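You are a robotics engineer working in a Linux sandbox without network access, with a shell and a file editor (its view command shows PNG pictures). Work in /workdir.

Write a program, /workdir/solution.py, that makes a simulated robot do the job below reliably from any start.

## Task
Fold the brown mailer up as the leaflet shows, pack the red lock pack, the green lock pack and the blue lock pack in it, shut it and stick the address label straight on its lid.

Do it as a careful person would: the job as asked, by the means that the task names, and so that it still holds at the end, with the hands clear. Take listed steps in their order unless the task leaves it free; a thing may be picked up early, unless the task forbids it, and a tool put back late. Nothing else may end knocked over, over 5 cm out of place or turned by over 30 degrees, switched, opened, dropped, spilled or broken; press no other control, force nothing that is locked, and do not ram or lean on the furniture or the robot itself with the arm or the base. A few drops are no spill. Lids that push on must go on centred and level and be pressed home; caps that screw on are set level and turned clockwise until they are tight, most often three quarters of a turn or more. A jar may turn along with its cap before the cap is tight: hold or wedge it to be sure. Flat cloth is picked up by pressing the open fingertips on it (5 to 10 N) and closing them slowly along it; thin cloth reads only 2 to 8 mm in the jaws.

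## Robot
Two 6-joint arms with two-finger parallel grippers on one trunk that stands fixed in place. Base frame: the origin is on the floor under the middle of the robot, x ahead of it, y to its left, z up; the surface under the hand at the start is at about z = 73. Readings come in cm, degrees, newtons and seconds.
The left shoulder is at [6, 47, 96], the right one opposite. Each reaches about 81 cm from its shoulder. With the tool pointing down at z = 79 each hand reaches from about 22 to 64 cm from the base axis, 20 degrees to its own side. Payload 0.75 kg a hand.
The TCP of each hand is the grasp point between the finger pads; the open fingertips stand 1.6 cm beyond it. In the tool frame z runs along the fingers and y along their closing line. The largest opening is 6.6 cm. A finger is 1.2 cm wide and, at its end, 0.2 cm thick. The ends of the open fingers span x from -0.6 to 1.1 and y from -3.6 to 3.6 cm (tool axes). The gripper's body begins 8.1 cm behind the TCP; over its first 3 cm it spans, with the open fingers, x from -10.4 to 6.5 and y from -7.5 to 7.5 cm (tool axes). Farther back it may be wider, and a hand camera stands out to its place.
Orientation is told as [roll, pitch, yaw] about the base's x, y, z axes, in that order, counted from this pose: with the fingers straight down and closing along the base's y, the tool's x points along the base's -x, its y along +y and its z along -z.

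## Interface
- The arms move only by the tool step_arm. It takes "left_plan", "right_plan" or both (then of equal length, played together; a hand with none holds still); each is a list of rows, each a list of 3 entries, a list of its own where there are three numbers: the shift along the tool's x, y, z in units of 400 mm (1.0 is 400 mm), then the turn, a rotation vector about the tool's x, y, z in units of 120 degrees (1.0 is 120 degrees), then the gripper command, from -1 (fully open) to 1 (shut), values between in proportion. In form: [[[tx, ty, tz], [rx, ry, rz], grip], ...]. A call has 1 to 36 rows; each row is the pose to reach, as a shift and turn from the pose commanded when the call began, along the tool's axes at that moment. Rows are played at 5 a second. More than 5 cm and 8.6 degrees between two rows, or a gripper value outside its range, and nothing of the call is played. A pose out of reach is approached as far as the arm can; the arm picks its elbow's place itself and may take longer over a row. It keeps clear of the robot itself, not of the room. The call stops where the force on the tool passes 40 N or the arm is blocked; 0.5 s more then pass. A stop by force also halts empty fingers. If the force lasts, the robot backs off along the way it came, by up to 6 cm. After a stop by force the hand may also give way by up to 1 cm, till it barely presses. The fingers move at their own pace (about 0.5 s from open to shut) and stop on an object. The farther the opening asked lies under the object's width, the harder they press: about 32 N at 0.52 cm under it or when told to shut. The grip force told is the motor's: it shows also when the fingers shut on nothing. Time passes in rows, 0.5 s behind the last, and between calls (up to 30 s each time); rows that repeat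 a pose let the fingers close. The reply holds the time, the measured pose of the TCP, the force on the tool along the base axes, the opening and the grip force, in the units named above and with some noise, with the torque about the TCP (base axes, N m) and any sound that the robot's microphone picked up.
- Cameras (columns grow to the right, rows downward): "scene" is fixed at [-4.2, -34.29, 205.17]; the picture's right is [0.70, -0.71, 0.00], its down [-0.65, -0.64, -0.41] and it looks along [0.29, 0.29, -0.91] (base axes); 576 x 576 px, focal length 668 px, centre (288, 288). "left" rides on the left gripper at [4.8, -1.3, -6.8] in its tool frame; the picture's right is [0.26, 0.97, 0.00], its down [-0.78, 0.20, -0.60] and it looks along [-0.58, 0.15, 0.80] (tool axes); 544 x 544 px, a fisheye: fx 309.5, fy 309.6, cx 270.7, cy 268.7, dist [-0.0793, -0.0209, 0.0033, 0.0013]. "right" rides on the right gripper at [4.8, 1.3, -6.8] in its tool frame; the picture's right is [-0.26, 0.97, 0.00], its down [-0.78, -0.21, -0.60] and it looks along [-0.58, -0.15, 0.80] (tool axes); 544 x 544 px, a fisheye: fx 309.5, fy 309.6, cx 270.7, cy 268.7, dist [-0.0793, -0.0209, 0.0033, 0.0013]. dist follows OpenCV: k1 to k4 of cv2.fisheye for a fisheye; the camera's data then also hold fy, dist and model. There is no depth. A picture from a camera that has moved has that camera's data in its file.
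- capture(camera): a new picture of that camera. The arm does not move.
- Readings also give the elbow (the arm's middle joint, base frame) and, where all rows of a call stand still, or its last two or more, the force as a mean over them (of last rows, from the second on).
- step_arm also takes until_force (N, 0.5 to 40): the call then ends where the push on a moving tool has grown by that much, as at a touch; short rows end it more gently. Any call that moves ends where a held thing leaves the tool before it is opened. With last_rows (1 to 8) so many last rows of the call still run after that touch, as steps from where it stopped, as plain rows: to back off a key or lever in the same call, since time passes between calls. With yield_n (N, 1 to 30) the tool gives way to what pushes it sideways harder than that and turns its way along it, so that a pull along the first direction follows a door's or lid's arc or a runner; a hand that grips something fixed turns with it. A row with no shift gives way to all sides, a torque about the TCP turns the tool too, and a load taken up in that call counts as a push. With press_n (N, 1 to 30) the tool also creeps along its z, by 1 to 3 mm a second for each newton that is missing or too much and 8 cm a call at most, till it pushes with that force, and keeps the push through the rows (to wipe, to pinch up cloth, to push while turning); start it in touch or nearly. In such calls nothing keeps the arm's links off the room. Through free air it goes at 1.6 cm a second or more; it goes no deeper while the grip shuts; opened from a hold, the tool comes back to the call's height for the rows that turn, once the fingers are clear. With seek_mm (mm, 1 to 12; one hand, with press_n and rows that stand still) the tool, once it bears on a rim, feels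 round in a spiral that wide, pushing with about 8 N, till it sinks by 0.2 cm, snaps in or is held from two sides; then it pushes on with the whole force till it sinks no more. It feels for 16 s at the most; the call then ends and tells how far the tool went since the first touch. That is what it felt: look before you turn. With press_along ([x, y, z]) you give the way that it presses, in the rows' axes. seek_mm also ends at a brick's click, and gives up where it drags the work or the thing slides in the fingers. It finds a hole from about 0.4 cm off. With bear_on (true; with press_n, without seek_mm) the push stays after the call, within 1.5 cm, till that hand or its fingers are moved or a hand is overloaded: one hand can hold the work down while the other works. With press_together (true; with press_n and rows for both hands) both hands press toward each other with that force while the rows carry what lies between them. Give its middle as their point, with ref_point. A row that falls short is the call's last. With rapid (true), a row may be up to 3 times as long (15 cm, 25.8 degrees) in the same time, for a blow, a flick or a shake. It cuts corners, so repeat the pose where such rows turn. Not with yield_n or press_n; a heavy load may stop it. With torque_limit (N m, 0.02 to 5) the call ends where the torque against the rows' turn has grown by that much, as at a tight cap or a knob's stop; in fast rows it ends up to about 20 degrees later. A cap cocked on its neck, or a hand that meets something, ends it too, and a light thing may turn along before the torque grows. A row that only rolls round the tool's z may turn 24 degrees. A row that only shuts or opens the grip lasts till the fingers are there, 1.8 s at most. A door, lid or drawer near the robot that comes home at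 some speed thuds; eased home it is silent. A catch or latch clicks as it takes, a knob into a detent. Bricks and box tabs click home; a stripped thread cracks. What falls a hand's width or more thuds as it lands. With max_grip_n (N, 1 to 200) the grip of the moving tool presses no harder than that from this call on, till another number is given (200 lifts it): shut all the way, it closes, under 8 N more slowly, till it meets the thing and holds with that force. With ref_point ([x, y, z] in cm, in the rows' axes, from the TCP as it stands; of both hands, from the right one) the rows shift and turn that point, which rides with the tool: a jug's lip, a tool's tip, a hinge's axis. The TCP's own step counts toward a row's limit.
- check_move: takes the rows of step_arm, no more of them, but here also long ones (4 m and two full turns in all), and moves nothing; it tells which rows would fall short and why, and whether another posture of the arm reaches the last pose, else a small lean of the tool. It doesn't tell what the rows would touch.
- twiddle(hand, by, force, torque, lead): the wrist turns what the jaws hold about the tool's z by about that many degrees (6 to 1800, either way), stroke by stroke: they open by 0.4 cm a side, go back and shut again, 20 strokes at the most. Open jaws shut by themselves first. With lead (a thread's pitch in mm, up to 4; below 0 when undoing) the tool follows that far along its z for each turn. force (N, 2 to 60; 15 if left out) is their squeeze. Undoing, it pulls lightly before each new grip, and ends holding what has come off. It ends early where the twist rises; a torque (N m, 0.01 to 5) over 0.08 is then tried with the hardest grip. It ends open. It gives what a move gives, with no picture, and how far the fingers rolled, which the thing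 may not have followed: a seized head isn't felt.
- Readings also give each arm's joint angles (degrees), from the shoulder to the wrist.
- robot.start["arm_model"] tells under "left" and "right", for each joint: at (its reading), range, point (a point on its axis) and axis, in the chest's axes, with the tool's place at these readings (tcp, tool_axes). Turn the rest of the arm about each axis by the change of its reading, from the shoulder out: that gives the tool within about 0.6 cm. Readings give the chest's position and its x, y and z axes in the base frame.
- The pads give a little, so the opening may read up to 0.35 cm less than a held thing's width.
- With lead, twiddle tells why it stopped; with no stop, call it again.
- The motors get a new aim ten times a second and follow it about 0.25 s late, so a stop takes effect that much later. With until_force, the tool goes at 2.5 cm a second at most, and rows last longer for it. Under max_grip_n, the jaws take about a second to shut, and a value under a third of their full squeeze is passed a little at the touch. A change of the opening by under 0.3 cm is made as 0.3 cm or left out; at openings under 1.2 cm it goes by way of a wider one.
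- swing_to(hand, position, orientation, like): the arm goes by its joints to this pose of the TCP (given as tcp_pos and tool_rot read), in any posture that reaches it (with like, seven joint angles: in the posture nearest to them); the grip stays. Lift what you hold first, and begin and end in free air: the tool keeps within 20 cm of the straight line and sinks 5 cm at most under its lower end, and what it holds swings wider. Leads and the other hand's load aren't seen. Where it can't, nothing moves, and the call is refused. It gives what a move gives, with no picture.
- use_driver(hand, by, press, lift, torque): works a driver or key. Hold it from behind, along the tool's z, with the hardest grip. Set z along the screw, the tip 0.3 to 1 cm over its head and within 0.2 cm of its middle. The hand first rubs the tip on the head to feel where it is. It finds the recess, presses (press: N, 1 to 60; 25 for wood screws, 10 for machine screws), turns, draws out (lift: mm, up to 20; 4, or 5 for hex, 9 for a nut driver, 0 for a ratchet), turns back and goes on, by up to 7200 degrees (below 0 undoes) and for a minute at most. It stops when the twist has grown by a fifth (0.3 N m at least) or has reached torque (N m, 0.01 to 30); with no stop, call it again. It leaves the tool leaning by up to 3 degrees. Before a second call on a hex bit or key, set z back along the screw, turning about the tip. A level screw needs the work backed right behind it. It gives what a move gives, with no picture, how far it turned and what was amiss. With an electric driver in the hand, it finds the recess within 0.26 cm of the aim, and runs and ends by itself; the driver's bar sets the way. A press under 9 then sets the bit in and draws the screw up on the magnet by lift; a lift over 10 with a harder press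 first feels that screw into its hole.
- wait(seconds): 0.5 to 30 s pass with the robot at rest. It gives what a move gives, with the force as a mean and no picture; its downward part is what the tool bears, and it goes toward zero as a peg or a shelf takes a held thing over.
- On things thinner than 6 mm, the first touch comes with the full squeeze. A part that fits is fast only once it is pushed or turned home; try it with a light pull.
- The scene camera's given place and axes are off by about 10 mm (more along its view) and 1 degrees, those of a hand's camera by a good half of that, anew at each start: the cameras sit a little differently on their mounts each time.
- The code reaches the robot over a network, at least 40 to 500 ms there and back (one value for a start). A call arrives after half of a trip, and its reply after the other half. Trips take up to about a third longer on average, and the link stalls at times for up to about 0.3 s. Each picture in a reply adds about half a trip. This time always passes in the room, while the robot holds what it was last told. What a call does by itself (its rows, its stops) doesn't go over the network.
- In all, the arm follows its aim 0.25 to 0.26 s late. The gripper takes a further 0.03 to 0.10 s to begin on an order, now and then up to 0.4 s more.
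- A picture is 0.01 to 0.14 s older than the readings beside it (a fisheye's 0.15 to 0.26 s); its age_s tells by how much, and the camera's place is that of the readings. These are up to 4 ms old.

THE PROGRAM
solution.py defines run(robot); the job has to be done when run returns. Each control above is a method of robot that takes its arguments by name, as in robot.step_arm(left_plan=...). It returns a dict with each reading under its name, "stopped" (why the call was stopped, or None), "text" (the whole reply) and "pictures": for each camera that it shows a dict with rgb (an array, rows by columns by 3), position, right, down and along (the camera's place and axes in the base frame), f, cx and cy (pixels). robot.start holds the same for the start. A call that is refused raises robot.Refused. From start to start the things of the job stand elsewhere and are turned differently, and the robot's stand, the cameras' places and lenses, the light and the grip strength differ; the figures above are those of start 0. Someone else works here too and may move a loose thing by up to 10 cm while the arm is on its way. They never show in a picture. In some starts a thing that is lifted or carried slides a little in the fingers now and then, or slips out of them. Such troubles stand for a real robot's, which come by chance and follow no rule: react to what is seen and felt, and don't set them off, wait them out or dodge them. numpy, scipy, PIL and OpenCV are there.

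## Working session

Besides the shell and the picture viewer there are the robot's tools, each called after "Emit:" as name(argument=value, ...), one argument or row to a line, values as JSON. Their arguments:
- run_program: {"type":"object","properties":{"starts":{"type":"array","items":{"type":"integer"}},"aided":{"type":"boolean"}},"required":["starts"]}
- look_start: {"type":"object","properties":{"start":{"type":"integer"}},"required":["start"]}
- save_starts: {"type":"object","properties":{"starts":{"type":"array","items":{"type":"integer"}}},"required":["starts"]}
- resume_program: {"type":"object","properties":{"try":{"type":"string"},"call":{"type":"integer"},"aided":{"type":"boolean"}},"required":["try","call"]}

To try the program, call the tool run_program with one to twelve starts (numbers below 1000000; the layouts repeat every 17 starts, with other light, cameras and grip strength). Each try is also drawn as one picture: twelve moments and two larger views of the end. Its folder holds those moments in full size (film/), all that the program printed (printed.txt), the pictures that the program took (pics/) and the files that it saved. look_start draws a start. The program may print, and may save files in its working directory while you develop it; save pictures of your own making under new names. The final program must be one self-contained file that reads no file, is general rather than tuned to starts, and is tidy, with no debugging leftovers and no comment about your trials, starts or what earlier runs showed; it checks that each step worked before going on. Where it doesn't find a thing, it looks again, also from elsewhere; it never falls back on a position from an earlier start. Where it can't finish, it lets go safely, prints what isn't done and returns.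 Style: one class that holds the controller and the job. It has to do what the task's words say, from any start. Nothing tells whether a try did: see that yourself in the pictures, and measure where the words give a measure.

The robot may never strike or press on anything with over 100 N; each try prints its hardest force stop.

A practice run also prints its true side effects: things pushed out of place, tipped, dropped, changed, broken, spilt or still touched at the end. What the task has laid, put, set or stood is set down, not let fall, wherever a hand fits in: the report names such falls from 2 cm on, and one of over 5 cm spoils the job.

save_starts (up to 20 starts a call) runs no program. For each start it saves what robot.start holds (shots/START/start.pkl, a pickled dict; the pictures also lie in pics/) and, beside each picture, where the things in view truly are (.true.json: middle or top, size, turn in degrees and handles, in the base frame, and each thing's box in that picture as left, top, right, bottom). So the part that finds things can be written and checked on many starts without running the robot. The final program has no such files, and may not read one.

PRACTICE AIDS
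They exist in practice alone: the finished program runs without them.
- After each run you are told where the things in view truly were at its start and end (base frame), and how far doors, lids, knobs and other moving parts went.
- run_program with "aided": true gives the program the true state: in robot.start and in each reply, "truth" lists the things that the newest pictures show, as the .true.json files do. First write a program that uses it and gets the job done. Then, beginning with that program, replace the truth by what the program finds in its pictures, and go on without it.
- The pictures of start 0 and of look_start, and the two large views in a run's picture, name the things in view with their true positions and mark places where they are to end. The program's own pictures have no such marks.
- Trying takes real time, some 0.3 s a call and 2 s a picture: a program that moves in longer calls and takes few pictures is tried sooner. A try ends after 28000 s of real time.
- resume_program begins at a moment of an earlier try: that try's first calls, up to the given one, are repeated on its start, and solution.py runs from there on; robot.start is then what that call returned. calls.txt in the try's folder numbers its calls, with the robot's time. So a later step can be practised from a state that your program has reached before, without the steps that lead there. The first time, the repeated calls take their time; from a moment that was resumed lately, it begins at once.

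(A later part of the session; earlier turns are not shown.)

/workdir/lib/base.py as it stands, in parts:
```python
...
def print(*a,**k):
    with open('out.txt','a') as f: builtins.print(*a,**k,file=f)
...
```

```bash
cd /workdir; for s in 35 44; do echo "#### $s"; awk '/== fold_right_ears/,0' runs/099_start$s/out.txt | cut -c1-220 | head -90; done
```

```text
#### 35
== fold_right_ears @307 t=747.5 14:54
  [6.9 6.7] r tip [-0.36  7.06  7.16] miss [ 0.45 -0.18  0.48] F [ -7. -13.   6.] w 6.6
  pic73 : Lfront ear 90, Louter 90, Linner 101, Rinner 54, Ltop 80, Rtop 38, Lback ear 90, Router 90, Rfront ear 90, Rback ear 90 | box 36.1 10.6 73.3 1.0 tilt 1
  [6.7 6.7] r tip [-0.73  6.5   7.37] miss [0.05 0.13 0.65] F [ 7. 12. -1.] w 0.3
  [5.8 6.7] r tip [-0.79  5.54  7.04] miss [0.01 0.28 0.33] F [ -8. -19.   2.] w 0.33
  [5.6 6.7] r tip [-0.87  5.44  7.12] miss [-0.09  0.14  0.38] F [ 9. 20. -1.] w 6.57
  [5.4 5.6] r tip [-0.81  5.21  6.11] miss [-0.02  0.19  0.47] F [ 5. 11. -2.] w 6.57
  [5.3 4.8] r tip [-0.81  5.14  5.02] miss [-0.01  0.17  0.2 ] F [ -6. -13.   3.] w 4.55
  pic74 : Lfront ear 90, Rtop 50, Louter 90, Linner 101, Rinner 72, Router 90, Ltop 80, Rfront ear 90, Lback ear 90, Rback ear 90 | box 35.8 10.3 73.3 1.0 tilt 1
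  [7.3 1.3] r tip [-0.98  7.01  1.46] miss [-0.17  0.26  0.15] F [1. 4. 4.] w 2.64
  [9.  1.6] r tip [-0.94  8.84  1.29] miss [-0.15  0.11 -0.31] F [ 8. 15. -8.] w 0.82
  pic75 : Lfront ear 90, Router 90, Rinner 122, Rfront ear 90, Louter 90, Linner 101, Rtop 58, Ltop 80, Rback ear 90, Lback ear 90 | box 35.8 10.3 73.4 1.0 tilt 1
  latch 7 r tip [-1.18  9.16  0.46] miss [-0.38 -0.15 -0.44] F [-2. -3.  8.] w 0.92
  pic76 : Lfront ear 90, Router 90, Rinner 120, Louter 90, Linner 100, Rfront ear 90, Ltop 80, Rtop 60, Rback ear 90, Lback ear 90 | box 35.6 10.0 73.3 1.0 tilt 1
  latch 10 r tip [-0.61  8.72  2.05] miss [0.17 0.26 1.15] F [-5. -8. 24.] w 0.82
  pic77 : Rinner 119, Router 90, Lfront ear 90, Louter 90, Linner 100, Rfront ear 90, Rtop 60, Ltop 80, Rback ear 90, Lback ear 90 | box 36.0 10.4 73.4 1.0 tilt 1
  latch 13 r tip [-0.58  8.92  1.41] miss [0.21 0.07 0.5 ] F [-1. -0. 19.] w 0.89
  pic78 : Router 90, Rinner 119, Lfront ear 90, Louter 90, Linner 100, Rfront ear 90, Rtop 61, Ltop 81, Rback ear 90, Lback ear 90 | box 35.8 10.2 73.4 0.0 tilt 1
  latch 16 r tip [-0.5   8.82  1.93] miss [0.28 0.17 1.02] F [ -7. -11.  24.] w 0.86
  pic79 : Rinner 119, Router 90, Lfront ear 90, Louter 90, Linner 99, Rfront ear 90, Rtop 61, Ltop 81, Rback ear 90, Lback ear 90 | box 35.9 10.3 73.4 1.0 tilt 1
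  latch 16 r tip [-0.6   8.85  2.28] miss [0.19 0.15 1.38] F [-11. -18.  28.] w 0.82
  pic80 : Rinner 119, Router 90, Lfront ear 90, Louter 90, Linner 100, Rfront ear 90, Rtop 60, Ltop 81, Rback ear 90, Lback ear 90 | box 35.8 10.3 73.4 1.0 tilt 1
   side right clicks 0 [0.66 0.81 0.52]
   edges 248 298
  look81 [35.8 10.3] 1.0 err [0.1 0.2 0. ] lid -32/-34 Router 53/None Rtop 34/None Rinner 66/None back 88/88
  [9.7 5.4] r tip [-0.58  9.88  5.42] miss [ 0.23 -0.18  0.01] F [ -6. -13.   1.] w 4.59
  [5.3 4.8] r tip [-0.61  5.36  4.93] miss [ 0.18 -0.05  0.13] F [ -6. -14.   2.] w 4.59
  pic82 : Lfront ear 90, Rinner 88, Louter 90, Linner 99, Rtop 40, Router 83, Ltop 81, Rfront ear 89, Rback ear 89, Lback ear 90 | box 35.9 10.3 73.5 1.0 tilt 0
  [7.3 1.3] r tip [-0.8   7.32  1.24] miss [ 0.01 -0.05 -0.06] F [2. 5. 3.] w 2.64
  [9.  1.6] r tip [-0.76  9.05  1.24] miss [ 0.04 -0.1  -0.36] F [ 6. 13. -1.] w 0.82
  pic83 : Router 90, Lfront ear 90, Rinner 121, Louter 90, Linner 100, Rfront ear 90, Ltop 81, Rtop 58, Rback ear 90, Lback ear 90 | box 35.7 10.2 73.4 1.0 tilt 1
  latch 7 r tip [-0.6   8.98  2.06] miss [0.19 0.01 1.16] F [-4. -6. 24.] w 0.86
  pic84 : Rinner 119, Router 90, Lfront ear 90, Louter 90, Linner 100, Rfront ear 90, Rtop 60, Ltop 80, Rback ear 90, Lback ear 90 | box 35.8 10.3 73.4 1.0 tilt 1
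  latch 10 r tip [-0.6   9.13  1.61] miss [ 0.19 -0.13  0.71] F [ -6. -11.  20.] w 0.89
  pic85 : Router 90, Rinner 119, Lfront ear 90, Louter 90, Linner 100, Rfront ear 90, Rtop 61, Ltop 81, Rback ear 90, Lback ear 90 | box 35.7 10.1 73.4 1.0 tilt 1
  latch 13 r tip [-0.51  9.13  2.02] miss [ 0.28 -0.12  1.12] F [ -9. -16.  25.] w 0.89
  pic86 : Rinner 119, Router 90, Lfront ear 90, Louter 90, Linner 99, Rfront ear 90, Rtop 61, Ltop 81, Rback ear 90, Lback ear 90 | box 35.8 10.1 73.4 1.0 tilt 1
  latch 16 r tip [-0.63  9.1   2.18] miss [ 0.16 -0.1   1.28] F [-10. -17.  28.] w 0.82
  pic87 : Rinner 119, Router 90, Lfront ear 90, Louter 90, Linner 99, Rfront ear 90, Rtop 60, Ltop 81, Rback ear 90, Lback ear 90 | box 35.8 10.2 73.4 1.0 tilt 1
  latch 16 r tip [-0.56  9.02  2.2 ] miss [ 0.23 -0.03  1.3 ] F [ -8. -16.  27.] w 0.82
  pic88 : Rinner 119, Router 90, Lfront ear 90, Louter 90, Linner 99, Rfront ear 90, Rtop 60, Ltop 81, Rback ear 90, Lback ear 90 | box 35.9 10.2 73.4 1.0 tilt 1
   side right clicks 0 [0.64 0.82 0.85]
   edges 259 301
  look89 [35.9 10.4] 1.3 err [0.1 0.4 0.3] lid -31/-34 Router 53/None Rtop 35/None Rinner 67/None back 87/89 Rfront ear 87/89 Rback ear 75/None
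  [9.7 5.4] r tip [-0.57 10.    5.42] miss [ 0.24 -0.27  0.  ] F [ -8. -13.   3.] w 4.62
  [5.3 4.8] r tip [-0.51  5.47  4.89] miss [ 0.29 -0.16  0.1 ] F [ -6. -14.   2.] w 4.62
  pic90 : Lfront ear 90, Rinner 88, Louter 90, Linner 99, Rtop 40, Router 83, Ltop 81, Rfront ear 89, Rback ear 89, Lback ear 90 | box 35.9 10.3 73.5 1.0 tilt 0
  [7.3 1.3] r tip [-0.71  7.42  1.42] miss [ 0.08 -0.06  0.12] F [0. 4. 4.] w 2.48
  [9.  1.6] r tip [-0.75  9.19  1.36] miss [ 0.05 -0.23 -0.24] F [ 8. 17. -8.] w 0.82
  pic91 : Router 90, Rinner 122, Lfront ear 90, Louter 90, Linner 99, Rfront ear 90, Rtop 58, Ltop 81, Rback ear 90, Lback ear 90 | box 35.7 10.2 73.4 1.0 tilt 1
  latch 7 r tip [-1.01  9.41  0.53] miss [-0.19 -0.39 -0.37] F [-5. -8. 11.] w 0.92
  pic92 : Lfront ear 90, Router 90, Rinner 119, Louter 90, Linner 100, Rfront ear 90, Ltop 80, Rback ear 90, Rtop 60, Lback ear 90 | box 35.5 9.9 73.3 0.0 tilt 1
  latch 10 r tip [-0.35  9.06  2.16] miss [ 0.44 -0.05  1.26] F [-4. -7. 23.] w 0.86
  pic93 : Rinner 119, Router 90, Lfront ear 90, Louter 90, Linner 100, Rfront ear 90, Rtop 61, Ltop 80, Rback ear 90, Lback ear 90 | box 35.9 10.3 73.4 1.0 tilt 1
  latch 13 r tip [-0.42  9.25  1.99] miss [ 0.38 -0.24  1.09] F [ -8. -14.  24.] w 0.89
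  pic94 : Rinner 119, Router 90, Lfront ear 90, Louter 90, Linner 100, Rfront ear 90, Rtop 61, Rback ear 90, Ltop 80, Lback ear 90 | box 35.7 10.1 73.3 1.0 tilt 1
  latch 16 r tip [-0.44  9.07  1.96] miss [ 0.35 -0.07  1.06] F [-4. -7. 23.] w 0.86
  pic95 : Rinner 119, Router 90, Lfront ear 90, Louter 90, Linner 101, Rfront ear 90, Rtop 61, Ltop 80, Rback ear 90, Lback ear 90 | box 35.9 10.3 73.3 1.0 tilt 1
  latch 16 r tip [-0.52  9.14  2.16] miss [ 0.27 -0.13  1.25] F [ -8. -14.  26.] w 0.86
  pic96 : Rinner 119, Router 90, Lfront ear 90, Louter 90, Linner 101, Rfront ear 90, Rtop 61, Ltop 80, Rback ear 90, Lback ear 90 | box 35.8 10.3 73.3 1.0 tilt 1
   side right clicks 0 [0.66 0.86 0.86]
   edges 269 303
  look97 [35.8 10.3] 1.4 err [0.1 0.3 0.4] lid -31/-34 Router 53/None Rtop 44/None Rinner 63/None back 88/89
  [9.7 5.4] r tip [-0.77  9.89  5.31] miss [ 0.03 -0.16 -0.1 ] F [ -7. -13.   2.] w 4.62
  [5.3 4.8] r tip [-0.82  5.39  4.78] miss [-0.   -0.09 -0.01] F [ -6. -15.   3.] w 4.62
  pic98 : Lfront ear 90, Rinner 89, Louter 90, Linner 101, Rtop 40, Router 83, Ltop 80, Rfront ear 89, Lback ear 90, Rback ear 89 | box 35.9 10.3 73.4 1.0 tilt 0
  [7.3 1.3] r tip [-1.    7.24  1.21] miss [-0.19  0.09 -0.08] F [1. 5. 3.] w 2.54
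  [9.  1.6] r tip [-1.04  9.16  1.16] miss [-0.23 -0.21 -0.44] F [ 8. 17. -9.] w 0.82
  pic99 : Lfront ear 90, Router 90, Rinner 122, Louter 90, Linner 100, Rfront ear 90, Ltop 80, Rtop 58, Rback ear 90, Lback ear 90 | box 35.7 10.1 73.6 1.0 tilt 1
  latch 7 r tip [-0.88  9.1   1.48] miss [-0.08 -0.1   0.58] F [ -8. -14.  23.] w 0.89
  pic100 : Router 90, Rinner 119, Lfront ear 90, Louter 90, Linner 101, Rfront ear 90, Rtop 61, Ltop 79, Rback ear 90, Lback ear 90 | box 35.8 10.2 73.3 1.0 tilt 1
  latch 10 r tip [-0.75  9.1   1.22] miss [ 0.05 -0.1   0.32] F [-1. -0. 17.] w 0.89
  pic101 : Router 90, Rinner 119, Lfront ear 90, Louter 90, Linner 101, Rfront ear 90, Rtop 61, Ltop 79, Rback ear 90, Lback ear 90 | box 35.8 10.2 73.3 1.0 tilt 1
  latch 13 r tip [-0.74  9.08  1.84] miss [ 0.06 -0.09  0.94] F [ -9. -15.  26.] w 0.86
  pic102 : Rinner 119, Router 90, Lfront ear 90, Louter 90, Linner 101, Rfront ear 90, Rtop 61, Ltop 79, Rback ear 90, Lback ear 90 | box 35.8 10.2 73.3 1.0 tilt 1
  latch 16 r tip [-0.9   9.11  1.63] miss [-0.09 -0.1   0.73] F [ -9. -16.  25.] w 0.82
  pic103 : Router 90, Rinner 119, Lfront ear 90, Louter 90, Linner 103, Rfront ear 90, Rtop 60, Ltop 78, Rback ear 90, Lback ear 90 | box 35.7 10.2 73.3 0.0 tilt 1
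  latch 16 r tip [-0.51  9.03  2.03] miss [ 0.28 -0.02  1.13] F [ -6. -12.  25.] w 0.86
  pic104 : Rinner 119, Router 90, Lfront ear 90, Louter 90, Linner 102, Rfront ear 90, Rtop 60, Ltop 78, Rback ear 90, Lback ear 90 | box 36.0 10.4 73.3 1.0 tilt 1
   side right clicks 0 [0.64 0.84 0.86]
   edges 258 302
  look105 [35.8 10.4] 1.4 err [0.1 0.4 0.4] lid -30/-34 Router 53/None Rtop 47/None Rinner 61/None back 88/90 Rfront ear 87/89 Rback ear 87/None
FailedError the right side could not be rolled in
  pic108 : Lfront ear 90, Louter 90, Linner 102, Ltop 79, front 91, back 90, Lwing 14, lid -34, Rfront ear 89, Rback ear 87 | box 35.7 10.0 73.6 1.0 tilt 0
  pic111 : Lwing 14, Ltop 78, lid -34, Linner 101, Louter 90, Lfront ear 90, back 90, Rtop 34, front 91 | box 35.8 10.0 73.1 1.0 tilt 0
end @441 t=1004.7
#### 44
== fold_right_ears @345 t=770.5 14:55
  [6.9 6.7] r tip [-0.02  7.3   7.03] miss [ 0.78 -0.36  0.32] F [ -5. -11.   8.] w 6.61
  pic82 : Lfront ear 90, Louter 90, Linner 99, Rinner 51, Ltop 81, Rtop 39, Lback ear 90, Router 90, Rfront ear 90, Rback ear 90 | box 37.4 8.8 73.3 2.0 tilt 1
  [6.7 6.7] r tip [-0.47  6.64  7.23] miss [0.32 0.03 0.51] F [ 5.  8. -1.] w 0.34
  [5.8 6.7] r tip [-0.59  5.9   6.77] miss [ 0.2  -0.08  0.07] F [ -6. -16.   3.] w 0.38
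  [5.6 6.7] r tip [-0.67  5.66  6.79] miss [ 0.12 -0.04  0.12] F [ 8. 18. -0.] w 6.61
  [5.4 5.6] r tip [-0.59  5.45  5.75] miss [ 0.18 -0.05  0.17] F [ 7. 13. -2.] w 6.61
  [5.3 4.8] r tip [-0.6   5.37  4.86] miss [ 0.19 -0.06  0.08] F [ -6. -10.   3.] w 4.6
  pic83 : Lfront ear 90, Rtop 58, Louter 90, Linner 99, Rinner 66, Router 90, Ltop 81, Rfront ear 90, Rback ear 90, Lback ear 90 | box 37.0 8.4 73.3 2.0 tilt 1
  [7.3 1.3] r tip [-0.94  7.2   1.19] miss [-0.13  0.02 -0.1 ] F [-0.  2.  5.] w 2.77
  [9.  1.6] r tip [-0.89  8.98  1.34] miss [-0.09 -0.02 -0.26] F [ 7. 15. -6.] w 0.8
  pic84 : Router 90, Rinner 113, Lfront ear 90, Louter 90, Linner 99, Rfront ear 90, Rtop 67, Ltop 82, Rback ear 90, Lback ear 90 | box 36.8 8.2 73.4 1.0 tilt 0
  latch 7 r tip [-0.69  8.9   1.77] miss [0.09 0.1  0.86] F [-3. -2. 24.] w 0.84
  pic85 : Rinner 116, Router 90, Lfront ear 90, Louter 90, Linner 99, Rfront ear 90, Rtop 64, Rback ear 90, Ltop 82, Lback ear 90 | box 36.9 8.3 73.3 1.0 tilt 1
  latch 10 r tip [-0.67  9.08  1.63] miss [ 0.12 -0.07  0.73] F [ -8. -12.  24.] w 0.87
  pic86 : Rinner 118, Router 90, Lfront ear 90, Louter 90, Linner 98, Rfront ear 90, Rtop 61, Rback ear 90, Ltop 82, Lback ear 90 | box 36.7 8.1 73.3 1.0 tilt 1
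  latch 13 r tip [-0.5   8.98  1.22] miss [0.28 0.02 0.32] F [ 1.  2. 16.] w 0.87
  pic87 : Router 90, Rinner 116, Lfront ear 90, Louter 90, Linner 98, Rfront ear 90, Rtop 64, Rback ear 90, Ltop 83, Lback ear 90 | box 36.8 8.2 73.3 1.0 tilt 1
  latch 16 r tip [-0.47  9.01  1.65] miss [0.32 0.   0.75] F [ -6. -11.  23.] w 0.87
  pic88 : Rinner 119, Router 90, Lfront ear 90, Louter 90, Linner 97, Rfront ear 90, Rtop 61, Rback ear 90, Ltop 83, Lback ear 90 | box 36.7 8.2 73.3 1.0 tilt 1
  latch 16 r tip [-0.6   9.17  1.43] miss [ 0.2  -0.16  0.52] F [-6. -8. 22.] w 0.87
  pic89 : Router 90, Rinner 119, Lfront ear 90, Louter 90, Linner 97, Rfront ear 90, Rtop 61, Rback ear 90, Ltop 83, Lback ear 90 | box 36.6 8.0 73.4 0.0 tilt 1
   side right clicks 0 [0.67 0.83 0.51]
   edges 255 292
  look90 [36.3  8.2] 0.5 err [-0.5  0.1 -0.5] lid -30/-31 Router 53/None Rtop 44/None Rinner 64/None back 87/88
  [9.7 5.4] r tip [-0.52 10.03  5.21] miss [ 0.28 -0.26 -0.21] F [ -7. -11.   2.] w 4.67
  [5.3 4.8] r tip [-0.51  5.45  4.77] miss [ 0.26 -0.16 -0.01] F [-4. -7.  4.] w 4.67
  pic91 : Lfront ear 90, Rinner 86, Rtop 42, Louter 90, Linner 97, Router 82, Ltop 84, Rfront ear 89, Rback ear 89, Lback ear 90 | box 36.9 8.3 73.4 1.0 tilt 1
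  [7.3 1.3] r tip [-0.79  7.41  1.18] miss [ 0.01 -0.08 -0.1 ] F [1. 4. 5.] w 2.58
  [9.  1.6] r tip [-0.82  9.06  1.28] miss [-0.02 -0.1  -0.32] F [ 7. 16. -1.] w 0.8
  pic92 : Router 90, Lfront ear 90, Rinner 120, Louter 90, Linner 97, Rfront ear 90, Rtop 60, Ltop 84, Rback ear 90, Lback ear 90 | box 36.7 8.1 73.4 1.0 tilt 1
  latch 7 r tip [-0.72  8.98  1.79] miss [0.07 0.02 0.89] F [-6. -6. 24.] w 0.84
  pic93 : Rinner 119, Router 90, Lfront ear 90, Louter 90, Linner 96, Rfront ear 90, Rtop 61, Ltop 84, Rback ear 90, Lback ear 90 | box 36.9 8.2 73.4 1.0 tilt 1
  latch 10 r tip [-0.63  9.13  1.44] miss [ 0.16 -0.12  0.54] F [-5. -9. 21.] w 0.87
  pic94 : Router 90, Rinner 119, Lfront ear 90, Louter 90, Linner 96, Rfront ear 90, Rtop 61, Rback ear 90, Ltop 84, Lback ear 90 | box 36.7 8.1 73.4 1.0 tilt 1
  latch 13 r tip [-0.7   9.18  0.99] miss [ 0.1  -0.16  0.09] F [-4. -5. 15.] w 0.87
  pic95 : Router 90, Rinner 119, Lfront ear 90, Louter 90, Linner 96, Rfront ear 90, Rtop 61, Rback ear 90, Ltop 85, Lback ear 90 | box 36.6 8.0 73.4 0.0 tilt 1
  latch 16 r tip [-0.49  9.16  1.53] miss [ 0.3  -0.15  0.63] F [-5. -7. 21.] w 0.87
  pic96 : Router 90, Rinner 119, Lfront ear 90, Louter 90, Linner 95, Rfront ear 90, Rtop 61, Rback ear 90, Ltop 85, Lback ear 90 | box 36.7 8.1 73.4 0.0 tilt 1
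  latch 16 r tip [-0.55  9.16  1.71] miss [ 0.24 -0.14  0.81] F [ -8. -13.  25.] w 0.87
  pic97 : Rinner 119, Router 90, Lfront ear 90, Louter 90, Linner 95, Rfront ear 90, Rtop 61, Rback ear 90, Ltop 86, Lback ear 90 | box 36.6 8.1 73.4 0.0 tilt 1
   side right clicks 0 [0.69 0.81 0.89]
   edges 258 294
  look98 [36.3  8.2] 0.4 err [-0.5  0.1 -0.6] lid -29/-31 Router 52/None Rtop 42/None Rinner 66/None back 87/88 Rfront ear 87/87 Rback ear 87/None
  [9.7 5.4] r tip [-0.56 10.08  5.14] miss [ 0.25 -0.33 -0.28] F [ -5. -11.   1.] w 4.64
  [5.3 4.8] r tip [-0.54  5.42  4.71] miss [ 0.25 -0.14 -0.08] F [ -6. -12.   3.] w 4.64
  pic99 : Lfront ear 90, Rinner 87, Rtop 40, Louter 90, Linner 94, Router 82, Ltop 86, Rfront ear 89, Rback ear 89, Lback ear 90 | box 36.9 8.3 73.4 1.0 tilt 1
  [7.3 1.3] r tip [-0.89  7.47  1.06] miss [-0.08 -0.14 -0.23] F [0. 4. 4.] w 2.55
  [9.  1.6] r tip [-0.81  9.03  1.18] miss [-0.01 -0.06 -0.42] F [ 7. 14. -3.] w 0.84
  pic100 : Lfront ear 90, Router 90, Rinner 120, Louter 90, Linner 94, Rfront ear 90, Rtop 59, Ltop 86, Rback ear 90, Lback ear 90 | box 36.8 8.2 73.5 1.0 tilt 0
  latch 7 r tip [-0.87  9.08  1.49] miss [-0.07 -0.07  0.59] F [ -6. -10.  23.] w 0.84
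  pic101 : Router 90, Rinner 119, Lfront ear 90, Louter 90, Linner 94, Rfront ear 90, Rtop 61, Ltop 86, Rback ear 90, Lback ear 90 | box 36.8 8.1 73.4 1.0 tilt 1
  latch 10 r tip [-0.72  9.12  1.47] miss [ 0.08 -0.11  0.57] F [-6. -9. 24.] w 0.87
  pic102 : Router 90, Rinner 119, Lfront ear 90, Louter 90, Linner 94, Rfront ear 90, Rtop 61, Rback ear 90, Ltop 87, Lback ear 90 | box 36.7 8.1 73.4 1.0 tilt 1
  latch 13 r tip [-0.79  9.19  0.89] miss [ 0.01 -0.17 -0.01] F [-4. -6. 16.] w 0.87
  pic103 : Router 90, Lfront ear 90, Rinner 119, Louter 90, Linner 93, Rfront ear 90, Rtop 61, Rback ear 90, Ltop 87, Lback ear 90 | box 36.6 8.0 73.4 0.0 tilt 1
  latch 16 r tip [-0.6   9.2   1.45] miss [ 0.2  -0.19  0.55] F [-5. -8. 21.] w 0.87
  pic104 : Router 90, Rinner 119, Lfront ear 90, Louter 90, Linner 93, Rfront ear 90, Rtop 61, Rback ear 90, Ltop 88, Lback ear 90 | box 36.6 8.0 73.4 0.0 tilt 1
  latch 16 r tip [-0.46  9.17  1.43] miss [ 0.34 -0.16  0.53] F [-4. -6. 20.] w 0.87
  pic105 : Router 90, Rinner 119, Lfront ear 90, Louter 90, Linner 92, Rfront ear 90, Rtop 61, Rback ear 90, Ltop 88, Lback ear 90 | box 36.6 8.0 73.4 0.0 tilt 1
   side right clicks 0 [0.67 0.79 0.86]
   edges 253 292
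  look106 [36.2  8.2] 0.5 err [-0.6  0.2 -0.5] lid -30/-32 Router 52/None Rtop 42/None Rinner 66/None back 88/89 Rfront ear 87/87 Rback ear 87/None
  [9.7 5.4] r tip [-0.6  10.1   5.17] miss [ 0.21 -0.35 -0.25] F [ -8. -10.   2.] w 4.64
  [5.3 4.8] r tip [-0.6   5.47  4.67] miss [ 0.2  -0.17 -0.11] F [ -6. -13.   4.] w 4.64
  pic107 : Lfront ear 90, Rinner 87, Rtop 42, Louter 90, Linner 93, Router 82, Ltop 88, Rfront ear 89, Rback ear 89, Lback ear 90 | box 36.9 8.3 73.4 1.0 tilt 1
  [7.3 1.3] r tip [-0.85  7.36  1.19] miss [-0.05 -0.06 -0.1 ] F [2. 3. 4.] w 2.62
  [9.  1.6] r tip [-0.77  9.    1.22] miss [ 0.04 -0.03 -0.38] F [ 7. 13. -2.] w 0.84
  pic108 : Router 90, Lfront ear 90, Rinner 120, Louter 90, Linner 92, Rfront ear 90, Rtop 59, Ltop 88, Rback ear 90, Lback ear 90 | box 36.9 8.2 73.4 1.0 tilt 1
  latch 7 r tip [-1.06  9.27  0.35] miss [-0.24 -0.24 -0.55] F [-3. -4.  9.] w 0.91
  pic109 : Lfront ear 90, Router 90, Rinner 117, Louter 90, Linner 92, Rfront ear 90, Ltop 88, Rback ear 90, Rtop 63, Lback ear 90 | box 36.6 8.0 73.4 0.0 tilt 1
  latch 10 r tip [-0.64  9.14  1.58] miss [ 0.16 -0.13  0.68] F [ -6. -11.  25.] w 0.87
  pic110 : Rinner 119, Router 90, Lfront ear 90, Louter 90, Linner 92, Rfront ear 90, Rtop 61, Rback ear 90, Ltop 88, Lback ear 90 | box 36.7 8.1 73.4 0.0 tilt 1
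  latch 13 r tip [-0.67  9.2   0.99] miss [ 0.13 -0.18  0.09] F [-3. -5. 16.] w 0.87
  pic111 : Router 90, Rinner 119, Lfront ear 90, Louter 90, Linner 92, Rfront ear 90, Rtop 61, Rback ear 90, Ltop 89, Lback ear 90 | box 36.7 8.0 73.4 0.0 tilt 1
  latch 16 r tip [-0.66  9.24  1.33] miss [ 0.14 -0.22  0.43] F [-6. -9. 20.] w 0.87
  pic112 : Router 90, Rinner 119, Lfront ear 90, Louter 90, Linner 91, Rfront ear 90, Rtop 61, Rback ear 90, Ltop 89, Lback ear 90 | box 36.6 8.0 73.4 0.0 tilt 1
  latch 16 r tip [-0.58  9.2   1.55] miss [ 0.22 -0.19  0.65] F [ -7. -11.  25.] w 0.87
  pic113 : Router 90, Rinner 119, Lfront ear 90, Louter 90, Linner 91, Rfront ear 90, Rtop 61, Rback ear 90, Ltop 90, Lback ear 90 | box 36.6 8.0 73.4 0.0 tilt 1
   side right clicks 0 [0.69 0.81 0.86]
   edges 245 291
  look114 [36.3  8.3] 0.6 err [-0.5  0.3 -0.4] lid -29/-32 Router 53/None Rtop 42/None Rinner 66/None back 88/89 Rfront ear 87/87 Rback ear 76/None
FailedError the right side could not be rolled in
  pic117 : Lfront ear 90, Louter 90, Linner 91, Ltop 90, Lback ear 90, front 90, back 89, Lwing 12, lid -32, Rfront ear 87, Rback ear 86 | box 36.8 8.0 73.6 1.0 tilt 0
  pic120 : Lwing 12, lid -32, Ltop 89, Linner 91, Louter 90, Lback ear 90, back 89, Rtop 36 | box 36.8 8.0 73.1 0.0 tilt 0
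end @479 t=987.8
```

```bash
cd /workdir; cat exp/all.py; cat lib/dev.py; cat mk.sh; cat sum.sh
```

```text
def script(j):
    steps=[f for v in j.steps().values() for f in v]; names=[f.__name__ for f in steps]
    try:
        for f in steps[names.index(j.stage)+1 if j.stage in names else 0:]:
            f(); j.mark(f.__name__)
            if f.__name__==STOP: break
    except Failed as e:
        say('FailedError',e); j.peek('scene','left','right'); j.withdraw()
    j.peek('scene','left','right')
STOP=None
"""Practice harness: logging, truth, resuming."""
import pickle, glob, copy, builtins, time, traceback, numpy as np
from scipy.spatial.transform import Rotation
np.set_printoptions(precision=2,suppress=True,linewidth=200)
def say(*a):
    with open('out.txt','a') as f: builtins.print(*a,file=f)
SKIP=('at','watch','wanted','truth','trace','robot','now','panel_map','rim_panel','rim_point','rim_along','rings','log','marks')
SHORT={'front wall':'front','back wall':'back','tuck flap':'tuck','lid wing':'wing','outer wall':'outer','wall top':'top','inner wall':'inner'}
def short(n):
    n=n.replace('brown mailer ','')
    for k,v in SHORT.items(): n=n.replace(k,v)
    return n
class Proxy:
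    def __init__(s,r): s.r=r; s.start=r.start; s.Refused=r.Refused; s.calls=0; s.last=None; s.job=None
    def __getattr__(s,k):
        f=getattr(s.r,k)
        def g(**kw):
            if time.time()>s.until: raise TimeoutError('real time is up')
            o=f(**kw); s.calls+=1; s.last=o
            if 'clock' in o: s.reading=o
            for t in o.get('truth') or []: s.job.truth[short(t['name'])]=t
            if k!='capture':
                extra=[l[:170] for l in o['text'].split('\n') if l.strip() and not l.startswith(('clock','left_','right_','chest','left joints','right joints','stops so'))]
                if extra and k!='check_move': say(f'   !{s.calls} [{o.get("clock")}]',*extra)
            return o
        return g
def harness(Job,G):
    class Dev(Job):
        def __init__(s,robot):
            p=Proxy(robot); p.job=s; s.truth={}; s.log=[]; s.trace=[]; s.marks=[]; s.stage=None; s.verbose=False; s.wanted=[]; s.watch=None
            if robot.start.get('clock',0)>0:
                s.robot=p; s.now=robot.start; s.prepare_blank(); key=s.key(); best=None
                for f in sorted(glob.glob('/workdir/runs/*/marks.pkl')):
                    for k,calls,st in pickle.load(open(f,'rb')):
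                        d=np.abs(k-key).max()
                        if best is None or d<=best[0]+1e-9: best=(d,calls,st,f)
                s.swing=np.eye(4); s.clicks=0; s.force={h:np.zeros(3) for h in G['SIDE']}; s.bend={h:np.zeros(6) for h in G['SIDE']}; s.__dict__.update(best[2]); p.calls=best[1]; say('resumed',round(best[0],2),best[3][14:-10],s.stage)
            else: super().__init__(p)
            for t in robot.start.get('truth') or []: s.truth[short(t['name'])]=t
        def play(s,rows,*a,**kw):
            if s.verbose:
                cmd={}
                for h in rows[0]:
                    q=s.joints(h); cmd[h]=[]
                    for r in rows: q=s.solve(h,r[h][0],q); cmd[h].append(q)
            ok=super().play(rows,*a,**kw)
            s.check(rows)
            if s.watch: s.watch()
            if s.verbose: s.trace.append(dict(ok=ok,cmd=cmd,q={h:s.joints(h) for h in cmd},aim=dict(s.aim),sag=dict(s.sag),slack=dict(s.slack),F={h:s.now[h+'_contact_force']+s.now[h+'_torque'] for h in cmd}))
            return ok
        def lead(s,hand,pose,force):
            c=super().lead(hand,pose,force); s.wanted.append((hand,pose,G['apart'](s.aimed(hand),pose))); return c
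        def check(s,rows):
            worst={}; n=len(rows[0])
            for i,(h,p,(d,a)) in enumerate(s.wanted):
                if h not in rows[0]: continue
                w=rows[min(i//n,len(rows)-1)][h][1]; B=s.hand_blocks(w); P=G['carry'](p,np.concatenate(B)); body=P[np.concatenate(B)[:,2]<0]
                for k,v in (('reach',d+a/5-0.15),('table',73.5-body[:,2].min()),('platform',np.minimum(19.5-P[:,0],85.2-P[:,2]).max()),('leaflet',np.minimum(P[:,0]-60.5-0.3*(P[:,2]-73),20-P[:,1]).max())):
                    if v>0: worst[h[0]+' '+k]=round(float(max(v,worst.get(h[0]+' '+k,0))),1)
            if worst: say(f'   ?{s.robot.calls}',worst)
            s.wanted=[]
        def key(s): return np.r_[s.now['clock'],s.now['left_tcp_pos'],s.now['right_tcp_pos'],s.now['left_tool_rot'],s.now['right_tool_rot']]
        def mark(s,name):
            if 'clock' not in (s.robot.last or {'clock':0}): s.now=s.robot.wait(seconds=0.5)
            s.stage=name; say(f'== {name} @{s.robot.calls} t={s.now["clock"]} {time.strftime("%H:%M")}')
            s.marks.append((s.key(),s.robot.calls,copy.deepcopy({k:v for k,v in s.__dict__.items() if k not in SKIP})))
            pickle.dump(s.marks,open('marks.pkl','wb'))
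        def picture(s,hand,tag=''):
            o=s.robot.capture(camera=hand); shot=o['pictures'][hand]
            s.log.append(dict(known={k:v['now'] for k,v in s.truth.items() if 'now' in v},cam=hand,tag=tag or s.stage,pic=shot,truth=o.get('truth'),now={k:v for k,v in s.now.items() if k not in('pictures','truth','arm_model','text')},
                state=copy.deepcopy({k:v for k,v in s.__dict__.items() if k not in SKIP})))
            return s.develop(hand,shot) if hand!='scene' else None
        def peek(s,*cams,tag=''):
            fresh={}
            for c in cams:
                s.picture(c,tag); fresh.update({short(t['name']):t for t in s.log[-1]['truth'] or []})
            b=s.truth.get('brown mailer') or dict(centre=[],yaw=-90,tilt='')
            say(f'  pic{len(s.log)-1} {tag}:',', '.join(f"{k.replace('right ','R').replace('left ','L')} {t['now']:.0f}" for k,t in fresh.items() if 'now' in t and (abs(t['now'])>0.5)),'| box',*b['centre'],b['yaw']+90,'tilt',b['tilt'])
        def look(s,loose=None,views=None):
            n=len(s.log)-len(views or []); super().look(loose,views); b=s.truth.get('brown mailer'); T={}
            for x in s.log[n:]: T.update({short(t['name']):t.get('now') for t in x['truth'] or []})
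            err=np.r_[s.box[:2,3]-b['centre'][:2],G['heading'](s.box)-b['yaw']-90].round(1) if b and 'brown mailer' in T else ''
            say(f'  look{len(s.log)-1}',s.box[:2,3].round(1),round(G['heading'](s.box),1),'err',err,*[f"{k.replace('right ','R').replace('left ','L')} {s.fold[k]:.0f}/{T.get(k) if T.get(k) is None else round(T[k])}" for k in loose or {}])
        def true_box(s):
            b=s.truth['brown mailer']; s.box=G['on_table'](*b['centre'][:2],b['yaw']+90)
        def where(s,h,finger=0,tag=''):
            d=s.tool(h)[:3,3]-s.aimed(h)[:3,3]
            say(f'  {tag} {h[0]} tip',s.tip_at(h,finger).round(2),'miss',d.round(2),'F',np.round(s.now[h+'_contact_force']),'w',s.now[h+'_width'])
        def finish(s):
            pickle.dump(s.log,open('log.pkl','wb')); pickle.dump(s.trace,open('trace.pkl','wb')); say(f'end @{s.robot.calls} t={s.now["clock"]}')
    return Dev
def launch(Job,G,robot,script):
    j=harness(Job,G)(robot); j.robot.until=G['UNTIL']
    try: script(j)
    except Exception: say(traceback.format_exc()[-1500:])
    finally: j.finish()
def offline(Job,e):
    """A job object in the state of a logged picture."""
    j=Job.__new__(Job); j.prepare_blank(); j.__dict__.update(copy.deepcopy(e['state'])); j.now=e['now']; return j
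#!/bin/bash
# mk.sh exp.py : build a practice solution from src/ and an experiment script
cd /workdir; cat src/[0-8]*.py > lib/job.py
if [ -n "$1" ]; then { cat lib/job.py; echo; echo "import sys; sys.path.insert(0,'/workdir/lib')"; echo "from dev import launch, say, short"; cat exp/common.py "$1"; echo "UNTIL=$(( $(date +%s) + ${2:-50}*60 ))"; echo "def run(robot): launch(MailerJob,globals(),robot,script)"; } > solution.py; python3 -m py_compile solution.py; fi
#!/bin/bash
# sum.sh N : short account of all tries of run N
for d in /workdir/runs/$(printf %03d $1)_*; do echo "#### $(basename $d)"; grep -E '^==|^   !|Error|^end|side |held|stuck|  in |poor' $d/out.txt | sed 's/(the readings.*//; s/; the commanded.*//; s/the force on the tool passed its limit//; s/approached as far as the arm can: //; s/np.float64//g; s/array//g' | cut -c1-150 | awk '/^==/{printf "%s@%s ",$2,substr($3,2); last=$4" "$5; nl=1; next}{if(nl)print last; nl=0; print}'; done
```

```bash
cd /workdir; for s in 40 41 45 47 49 55 59 63 65 67; do echo "#### $s"; awk '/== fold_right_ears/,/== fold_right_side/' runs/099_start$s/out.txt | python3 -c "
import sys,re
for l in sys.stdin:
    if l.startswith('  pic'):
        d=dict(re.findall(r'(R(?:outer|top|inner)) (\d+)',l)); print('      ',d.get('Router'),d.get('Rtop'),d.get('Rinner'),l[l.find('|'):].strip())
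    elif 'tip' in l and ('latch' in l or '[9. ' in l or '[7.3' in l or '[6.9' in l) or 'click' in l: print(l.rstrip()[:130])
"; done
```

```text
#### 40
  [6.9 6.7] r tip [-0.34  7.21  6.99] miss [ 0.45 -0.3   0.28] F [ -6. -14.   6.] w 6.59
       90 47 51 | box 32.9 13.0 73.2 1.0 tilt 1
       90 69 55 | box 32.7 12.7 73.3 1.0 tilt 1
  [7.3 1.3] r tip [-0.81  6.83  1.89] miss [-0.03  0.39  0.57] F [0. 7. 7.] w 2.74
  [9.  1.6] r tip [-0.61  8.87  2.02] miss [0.17 0.08 0.42] F [ 6. 17. -3.] w 0.85
       90 70 110 | box 32.7 12.7 73.3 1.0 tilt 1
   !300 [651.8] heard: click, click
  latch 7 r tip [-0.81  9.15  1.27] miss [-0.02 -0.13  0.37] F [-5. -8. 20.] w 0.91
       90 80 100 | box 32.4 12.4 73.3 -1.0 tilt 1
   side right clicks 2 [0.88 0.76 0.53]
#### 41
  [6.9 6.7] r tip [-0.14  7.2   6.98] miss [ 0.67 -0.31  0.28] F [ -5. -10.   7.] w 6.57
       90 60 34 | box 35.6 6.6 73.3 0.0 tilt 1
       90 87 35 | box 35.3 6.4 73.3 0.0 tilt 1
  [7.3 1.3] r tip [-0.9   6.66  1.77] miss [-0.12  0.61  0.45] F [0. 4. 7.] w 2.58
  [9.  1.6] r tip [-0.65  8.72  1.96] miss [0.13 0.21 0.36] F [ 6. 12. -1.] w 0.82
       90 71 109 | box 35.3 6.3 73.3 0.0 tilt 1
   !318 [746.1] heard: click, click
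  latch 7 r tip [-0.96  9.09  0.71] miss [-0.16 -0.08 -0.19] F [-1.  0. 10.] w 0.92
       90 83 97 | box 34.9 5.8 73.3 -1.0 tilt 1
   side right clicks 2 [0.83 0.71 0.52]
#### 45
  [6.9 6.7] r tip [0.09 7.1  7.16] miss [ 0.87 -0.22  0.48] F [ -5. -12.   7.] w 6.61
       90 60 34 | box 33.0 12.4 73.1 1.0 tilt 0
       90 86 35 | box 32.9 12.4 73.1 1.0 tilt 0
  [7.3 1.3] r tip [-0.57  6.57  1.96] miss [0.19 0.69 0.62] F [ 2. 10.  5.] w 2.59
  [9.  1.6] r tip [-0.33  8.69  2.1 ] miss [0.44 0.25 0.5 ] F [ 5. 14. -5.] w 0.84
       90 70 110 | box 33.0 12.4 73.2 2.0 tilt 0
   !310 [780.6] heard: click, click
  latch 7 r tip [-0.79  8.94  0.7 ] miss [ 0.01  0.06 -0.2 ] F [-4. -6.  9.] w 0.91
       90 83 98 | box 32.6 12.0 73.1 0.0 tilt 0
   side right clicks 2 [0.88 0.81 0.6 ]
#### 47
  [6.9 6.7] r tip [-0.06  7.03  7.13] miss [ 0.73 -0.15  0.44] F [-4. -9.  7.] w 6.59
       90 57 36 | box 36.7 7.1 73.2 1.0 tilt 0
       87 86 38 | box 36.2 6.6 73.2 0.0 tilt 1
  [7.3 1.3] r tip [-0.86  6.56  1.87] miss [-0.08  0.68  0.54] F [2. 5. 8.] w 2.66
  [9.  1.6] r tip [-0.6   8.72  1.92] miss [0.18 0.21 0.32] F [ 6. 12. -4.] w 0.83
       90 72 108 | box 36.3 6.7 73.2 0.0 tilt 1
   !311 [687.0] heard: click, click
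  latch 7 r tip [-0.83  8.97  1.  ] miss [-0.04  0.04  0.1 ] F [-3. -5. 14.] w 0.9
       90 80 100 | box 36.0 6.4 73.3 0.0 tilt 1
   side right clicks 2 [0.9  0.8  0.57]
#### 49
  [6.9 6.7] r tip [-0.06  7.09  7.09] miss [ 0.74 -0.22  0.38] F [ -6. -11.   8.] w 6.55
       90 64 33 | box 36.2 11.0 73.2 1.0 tilt 1
       83 62 66 | box 35.8 10.5 73.3 0.0 tilt 1
  [7.3 1.3] r tip [-1.02  6.7   1.78] miss [-0.24  0.6   0.45] F [2. 7. 7.] w 2.54
  [9.  1.6] r tip [-0.75  8.72  1.85] miss [0.04 0.22 0.25] F [ 5. 11. -4.] w 0.84
       90 71 109 | box 35.8 10.4 73.3 0.0 tilt 1
   !303 [709.9] heard: click, click
  latch 7 r tip [-1.14  8.97  0.64] miss [-0.33  0.03 -0.26] F [-5. -6. 12.] w 0.91
       90 81 99 | box 35.5 10.1 73.3 0.0 tilt 1
   side right clicks 2 [0.87 0.78 0.63]
#### 55
  [6.9 6.7] r tip [-0.09  7.03  7.07] miss [ 0.68 -0.15  0.38] F [ -5. -10.   6.] w 6.58
       90 52 34 | box 36.3 8.8 73.3 2.0 tilt 1
       90 84 36 | box 35.8 8.3 73.3 1.0 tilt 1
  [7.3 1.3] r tip [-0.77  6.85  1.63] miss [0.03 0.37 0.32] F [2. 5. 6.] w 2.74
  [9.  1.6] r tip [-0.53  8.96  1.84] miss [ 0.26 -0.02  0.24] F [ 4.  9. -3.] w 0.84
       90 72 109 | box 35.8 8.4 73.3 1.0 tilt 1
   !306 [698.0] heard: click, click
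  latch 7 r tip [-0.65  9.14  1.1 ] miss [ 0.16 -0.13  0.2 ] F [-5. -8. 18.] w 0.9
       90 81 99 | box 35.6 8.2 73.3 0.0 tilt 1
   side right clicks 2 [0.82 0.74 0.51]
#### 59
  [6.9 6.7] r tip [-0.22  7.02  7.  ] miss [ 0.56 -0.13  0.31] F [ -6. -11.   7.] w 6.6
       90 44 52 | box 36.0 8.7 73.2 1.0 tilt 0
       90 65 56 | box 35.6 8.4 73.2 0.0 tilt 1
  [7.3 1.3] r tip [-0.83  6.84  1.8 ] miss [-0.03  0.45  0.49] F [-1. -0.  8.] w 2.6
  [9.  1.6] r tip [-0.64  8.88  2.02] miss [0.15 0.06 0.42] F [ 1.  5. -2.] w 0.85
       90 71 109 | box 35.7 8.4 73.2 0.0 tilt 1
   !288 [633.8] heard: click, click
  latch 7 r tip [-0.74  9.12  0.8 ] miss [ 0.06 -0.11 -0.1 ] F [-2. -2. 12.] w 0.93
       90 84 97 | box 35.5 8.2 73.3 -1.0 tilt 1
   side right clicks 2 [0.92 0.79 0.52]
#### 63
  [6.9 6.7] r tip [-0.18  6.93  7.03] miss [ 0.61 -0.05  0.35] F [ -6. -10.   6.] w 6.6
       90 53 40 | box 36.3 8.9 73.2 1.0 tilt 1
       90 80 41 | box 35.9 8.5 73.3 1.0 tilt 1
  [7.3 1.3] r tip [-0.73  6.79  1.64] miss [0.05 0.45 0.32] F [2. 6. 5.] w 2.67
  [9.  1.6] r tip [-0.64  8.85  1.72] miss [0.15 0.08 0.12] F [ 7. 14. -4.] w 0.82
       90 72 108 | box 35.9 8.5 73.3 1.0 tilt 1
   !315 [732.2] heard: click, click
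  latch 7 r tip [-0.71  8.96  1.25] miss [0.09 0.04 0.35] F [-4. -6. 19.] w 0.91
       90 81 99 | box 35.7 8.3 73.3 0.0 tilt 1
   side right clicks 2 [0.91 0.8  0.53]
#### 65
  [6.9 6.7] r tip [0.13 7.21 7.11] miss [ 0.93 -0.31  0.42] F [ -5. -10.   7.] w 6.6
       90 54 35 | box 36.5 6.7 73.2 1.0 tilt 1
       90 83 36 | box 35.9 6.2 73.2 0.0 tilt 1
  [7.3 1.3] r tip [-0.68  6.71  1.95] miss [0.11 0.56 0.63] F [1. 4. 9.] w 2.62
  [9.  1.6] r tip [-0.37  8.78  2.04] miss [0.42 0.16 0.44] F [ 6. 13. -2.] w 0.83
       90 70 110 | box 36.0 6.3 73.2 1.0 tilt 1
   !296 [734.0] heard: click, click
  latch 7 r tip [-0.68  9.08  1.01] miss [ 0.12 -0.07  0.11] F [-3. -5. 15.] w 0.9
       90 81 100 | box 35.7 6.0 73.3 0.0 tilt 1
   side right clicks 2 [0.85 0.76 0.57]
#### 67
  [6.9 6.7] r tip [0.13 7.33 7.1 ] miss [ 0.95 -0.42  0.39] F [ -6. -13.   7.] w 6.59
       90 52 33 | box 36.8 11.0 73.2 2.0 tilt 0
       90 84 33 | box 36.2 10.4 73.3 0.0 tilt 1
  [7.3 1.3] r tip [-0.85  6.75  1.56] miss [-0.05  0.48  0.24] F [ 4. 11.  7.] w 2.7
  [9.  1.6] r tip [-0.55  8.91  1.78] miss [0.24 0.04 0.18] F [ 4.  6. -3.] w 0.83
       90 71 109 | box 36.4 10.5 73.3 1.0 tilt 1
   !293 [777.4] heard: click, click
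  latch 7 r tip [-1.01  9.23  0.36] miss [-0.19 -0.21 -0.54] F [-4. -6. 10.] w 0.94
       90 82 98 | box 36.1 10.2 73.3 0.0 tilt 1
   side right clicks 2 [0.91 0.78 0.59]
```

```bash
cd /workdir; cat lib/view.py; awk '/== fold_right_ears/,/== fold_right_side/' runs/099_start40/out.txt | grep pic | cut -c1-60; python3 lib/view.py 99_35 "[73,74,75,76,77,80]" 3 544
```

```text
import pickle,sys,glob,numpy as np,cv2
from PIL import Image, ImageDraw
def rundir(n=None):
    if n and "_" in str(n): return "/workdir/runs/%03d_start%s"%(int(n.split("_")[0]),n.split("_")[1])
    return sorted(glob.glob('/workdir/runs/*'))[-1] if n is None else glob.glob(f'/workdir/runs/{int(n):03d}_*')[0]
def log(n=None): return pickle.load(open(rundir(n)+'/log.pkl','rb'))
def sheet(ims,cols=4,size=None,names=None,out='/workdir/tmp/a.png'):
    size=size or 1600//cols
    t=[]
    for i,im in enumerate(ims):
        sc=size/max(im.shape[:2])
        a=cv2.resize(np.ascontiguousarray(im),None,fx=sc,fy=sc,interpolation=cv2.INTER_AREA if sc<1 else cv2.INTER_CUBIC)
        c=np.zeros((size if im.shape[0]>=im.shape[1] else a.shape[0],size,3),np.uint8); c[:min(size,a.shape[0]),:min(size,a.shape[1])]=a[:size,:size]
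        cv2.putText(c,str(names[i] if names else i),(3,14),0,0.5,(255,255,0),1); t.append(c)
    H=max(x.shape[0] for x in t); t=[np.pad(x,((0,H-x.shape[0]),(0,0),(0,0))) for x in t]
    while len(t)%cols: t.append(np.zeros_like(t[0]))
    Image.fromarray(np.vstack([np.hstack(t[i:i+cols]) for i in range(0,len(t),cols)])).save(out)
def up(e,gamma=1):
    im=e['pic']['rgb']; im=im if e['cam']=='scene' else im[::-1,::-1]
    return im if gamma==1 else (255*(im/255.)**gamma).astype(np.uint8)
if __name__=='__main__':
    a=sys.argv[1:]
    L=log(None if not a or a[0]=='-' else a[0])
    idx=eval(a[1]) if len(a)>1 else range(len(L))
    cols=int(a[2]) if len(a)>2 else 4
    size=int(a[3]) if len(a)>3 else None
    sheet([up(L[i],0.75) for i in idx],cols,size,names=[f"{i} {L[i]['cam']} {L[i]['tag']}" for i in idx])
def overlay(j,v,box=None,fold=None,gamma=0.75):
    """The picture with the model's visible edges."""
    P=j.panel_poses(j.box if box is None else box,fold or j.fold); im=(255*(v['rgb']/255.)**gamma).astype(np.uint8); m=j.match_edges(v,P,3)
    _,_,px,_,free=j.contour(v,P)
    for p,f,g in zip(px,free,m['found']): cv2.circle(im,tuple(int(x) for x in p.round()),1,((0,255,0) if f else (0,255,255)) if g else ((255,0,0) if f else (255,0,255)),-1)
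    return im[::-1,::-1]
  pic70 : Lfront ear 90, Louter 90, Linner 99, Rinner 51, Lt
  pic71 : Lfront ear 90, Rtop 69, Louter 90, Linner 99, Rinn
  pic72 : Rinner 110, Router 90, Lfront ear 90, Louter 90, L
  pic73 : Router 90, Rinner 100, Lfront ear 90, Louter 90, L
```

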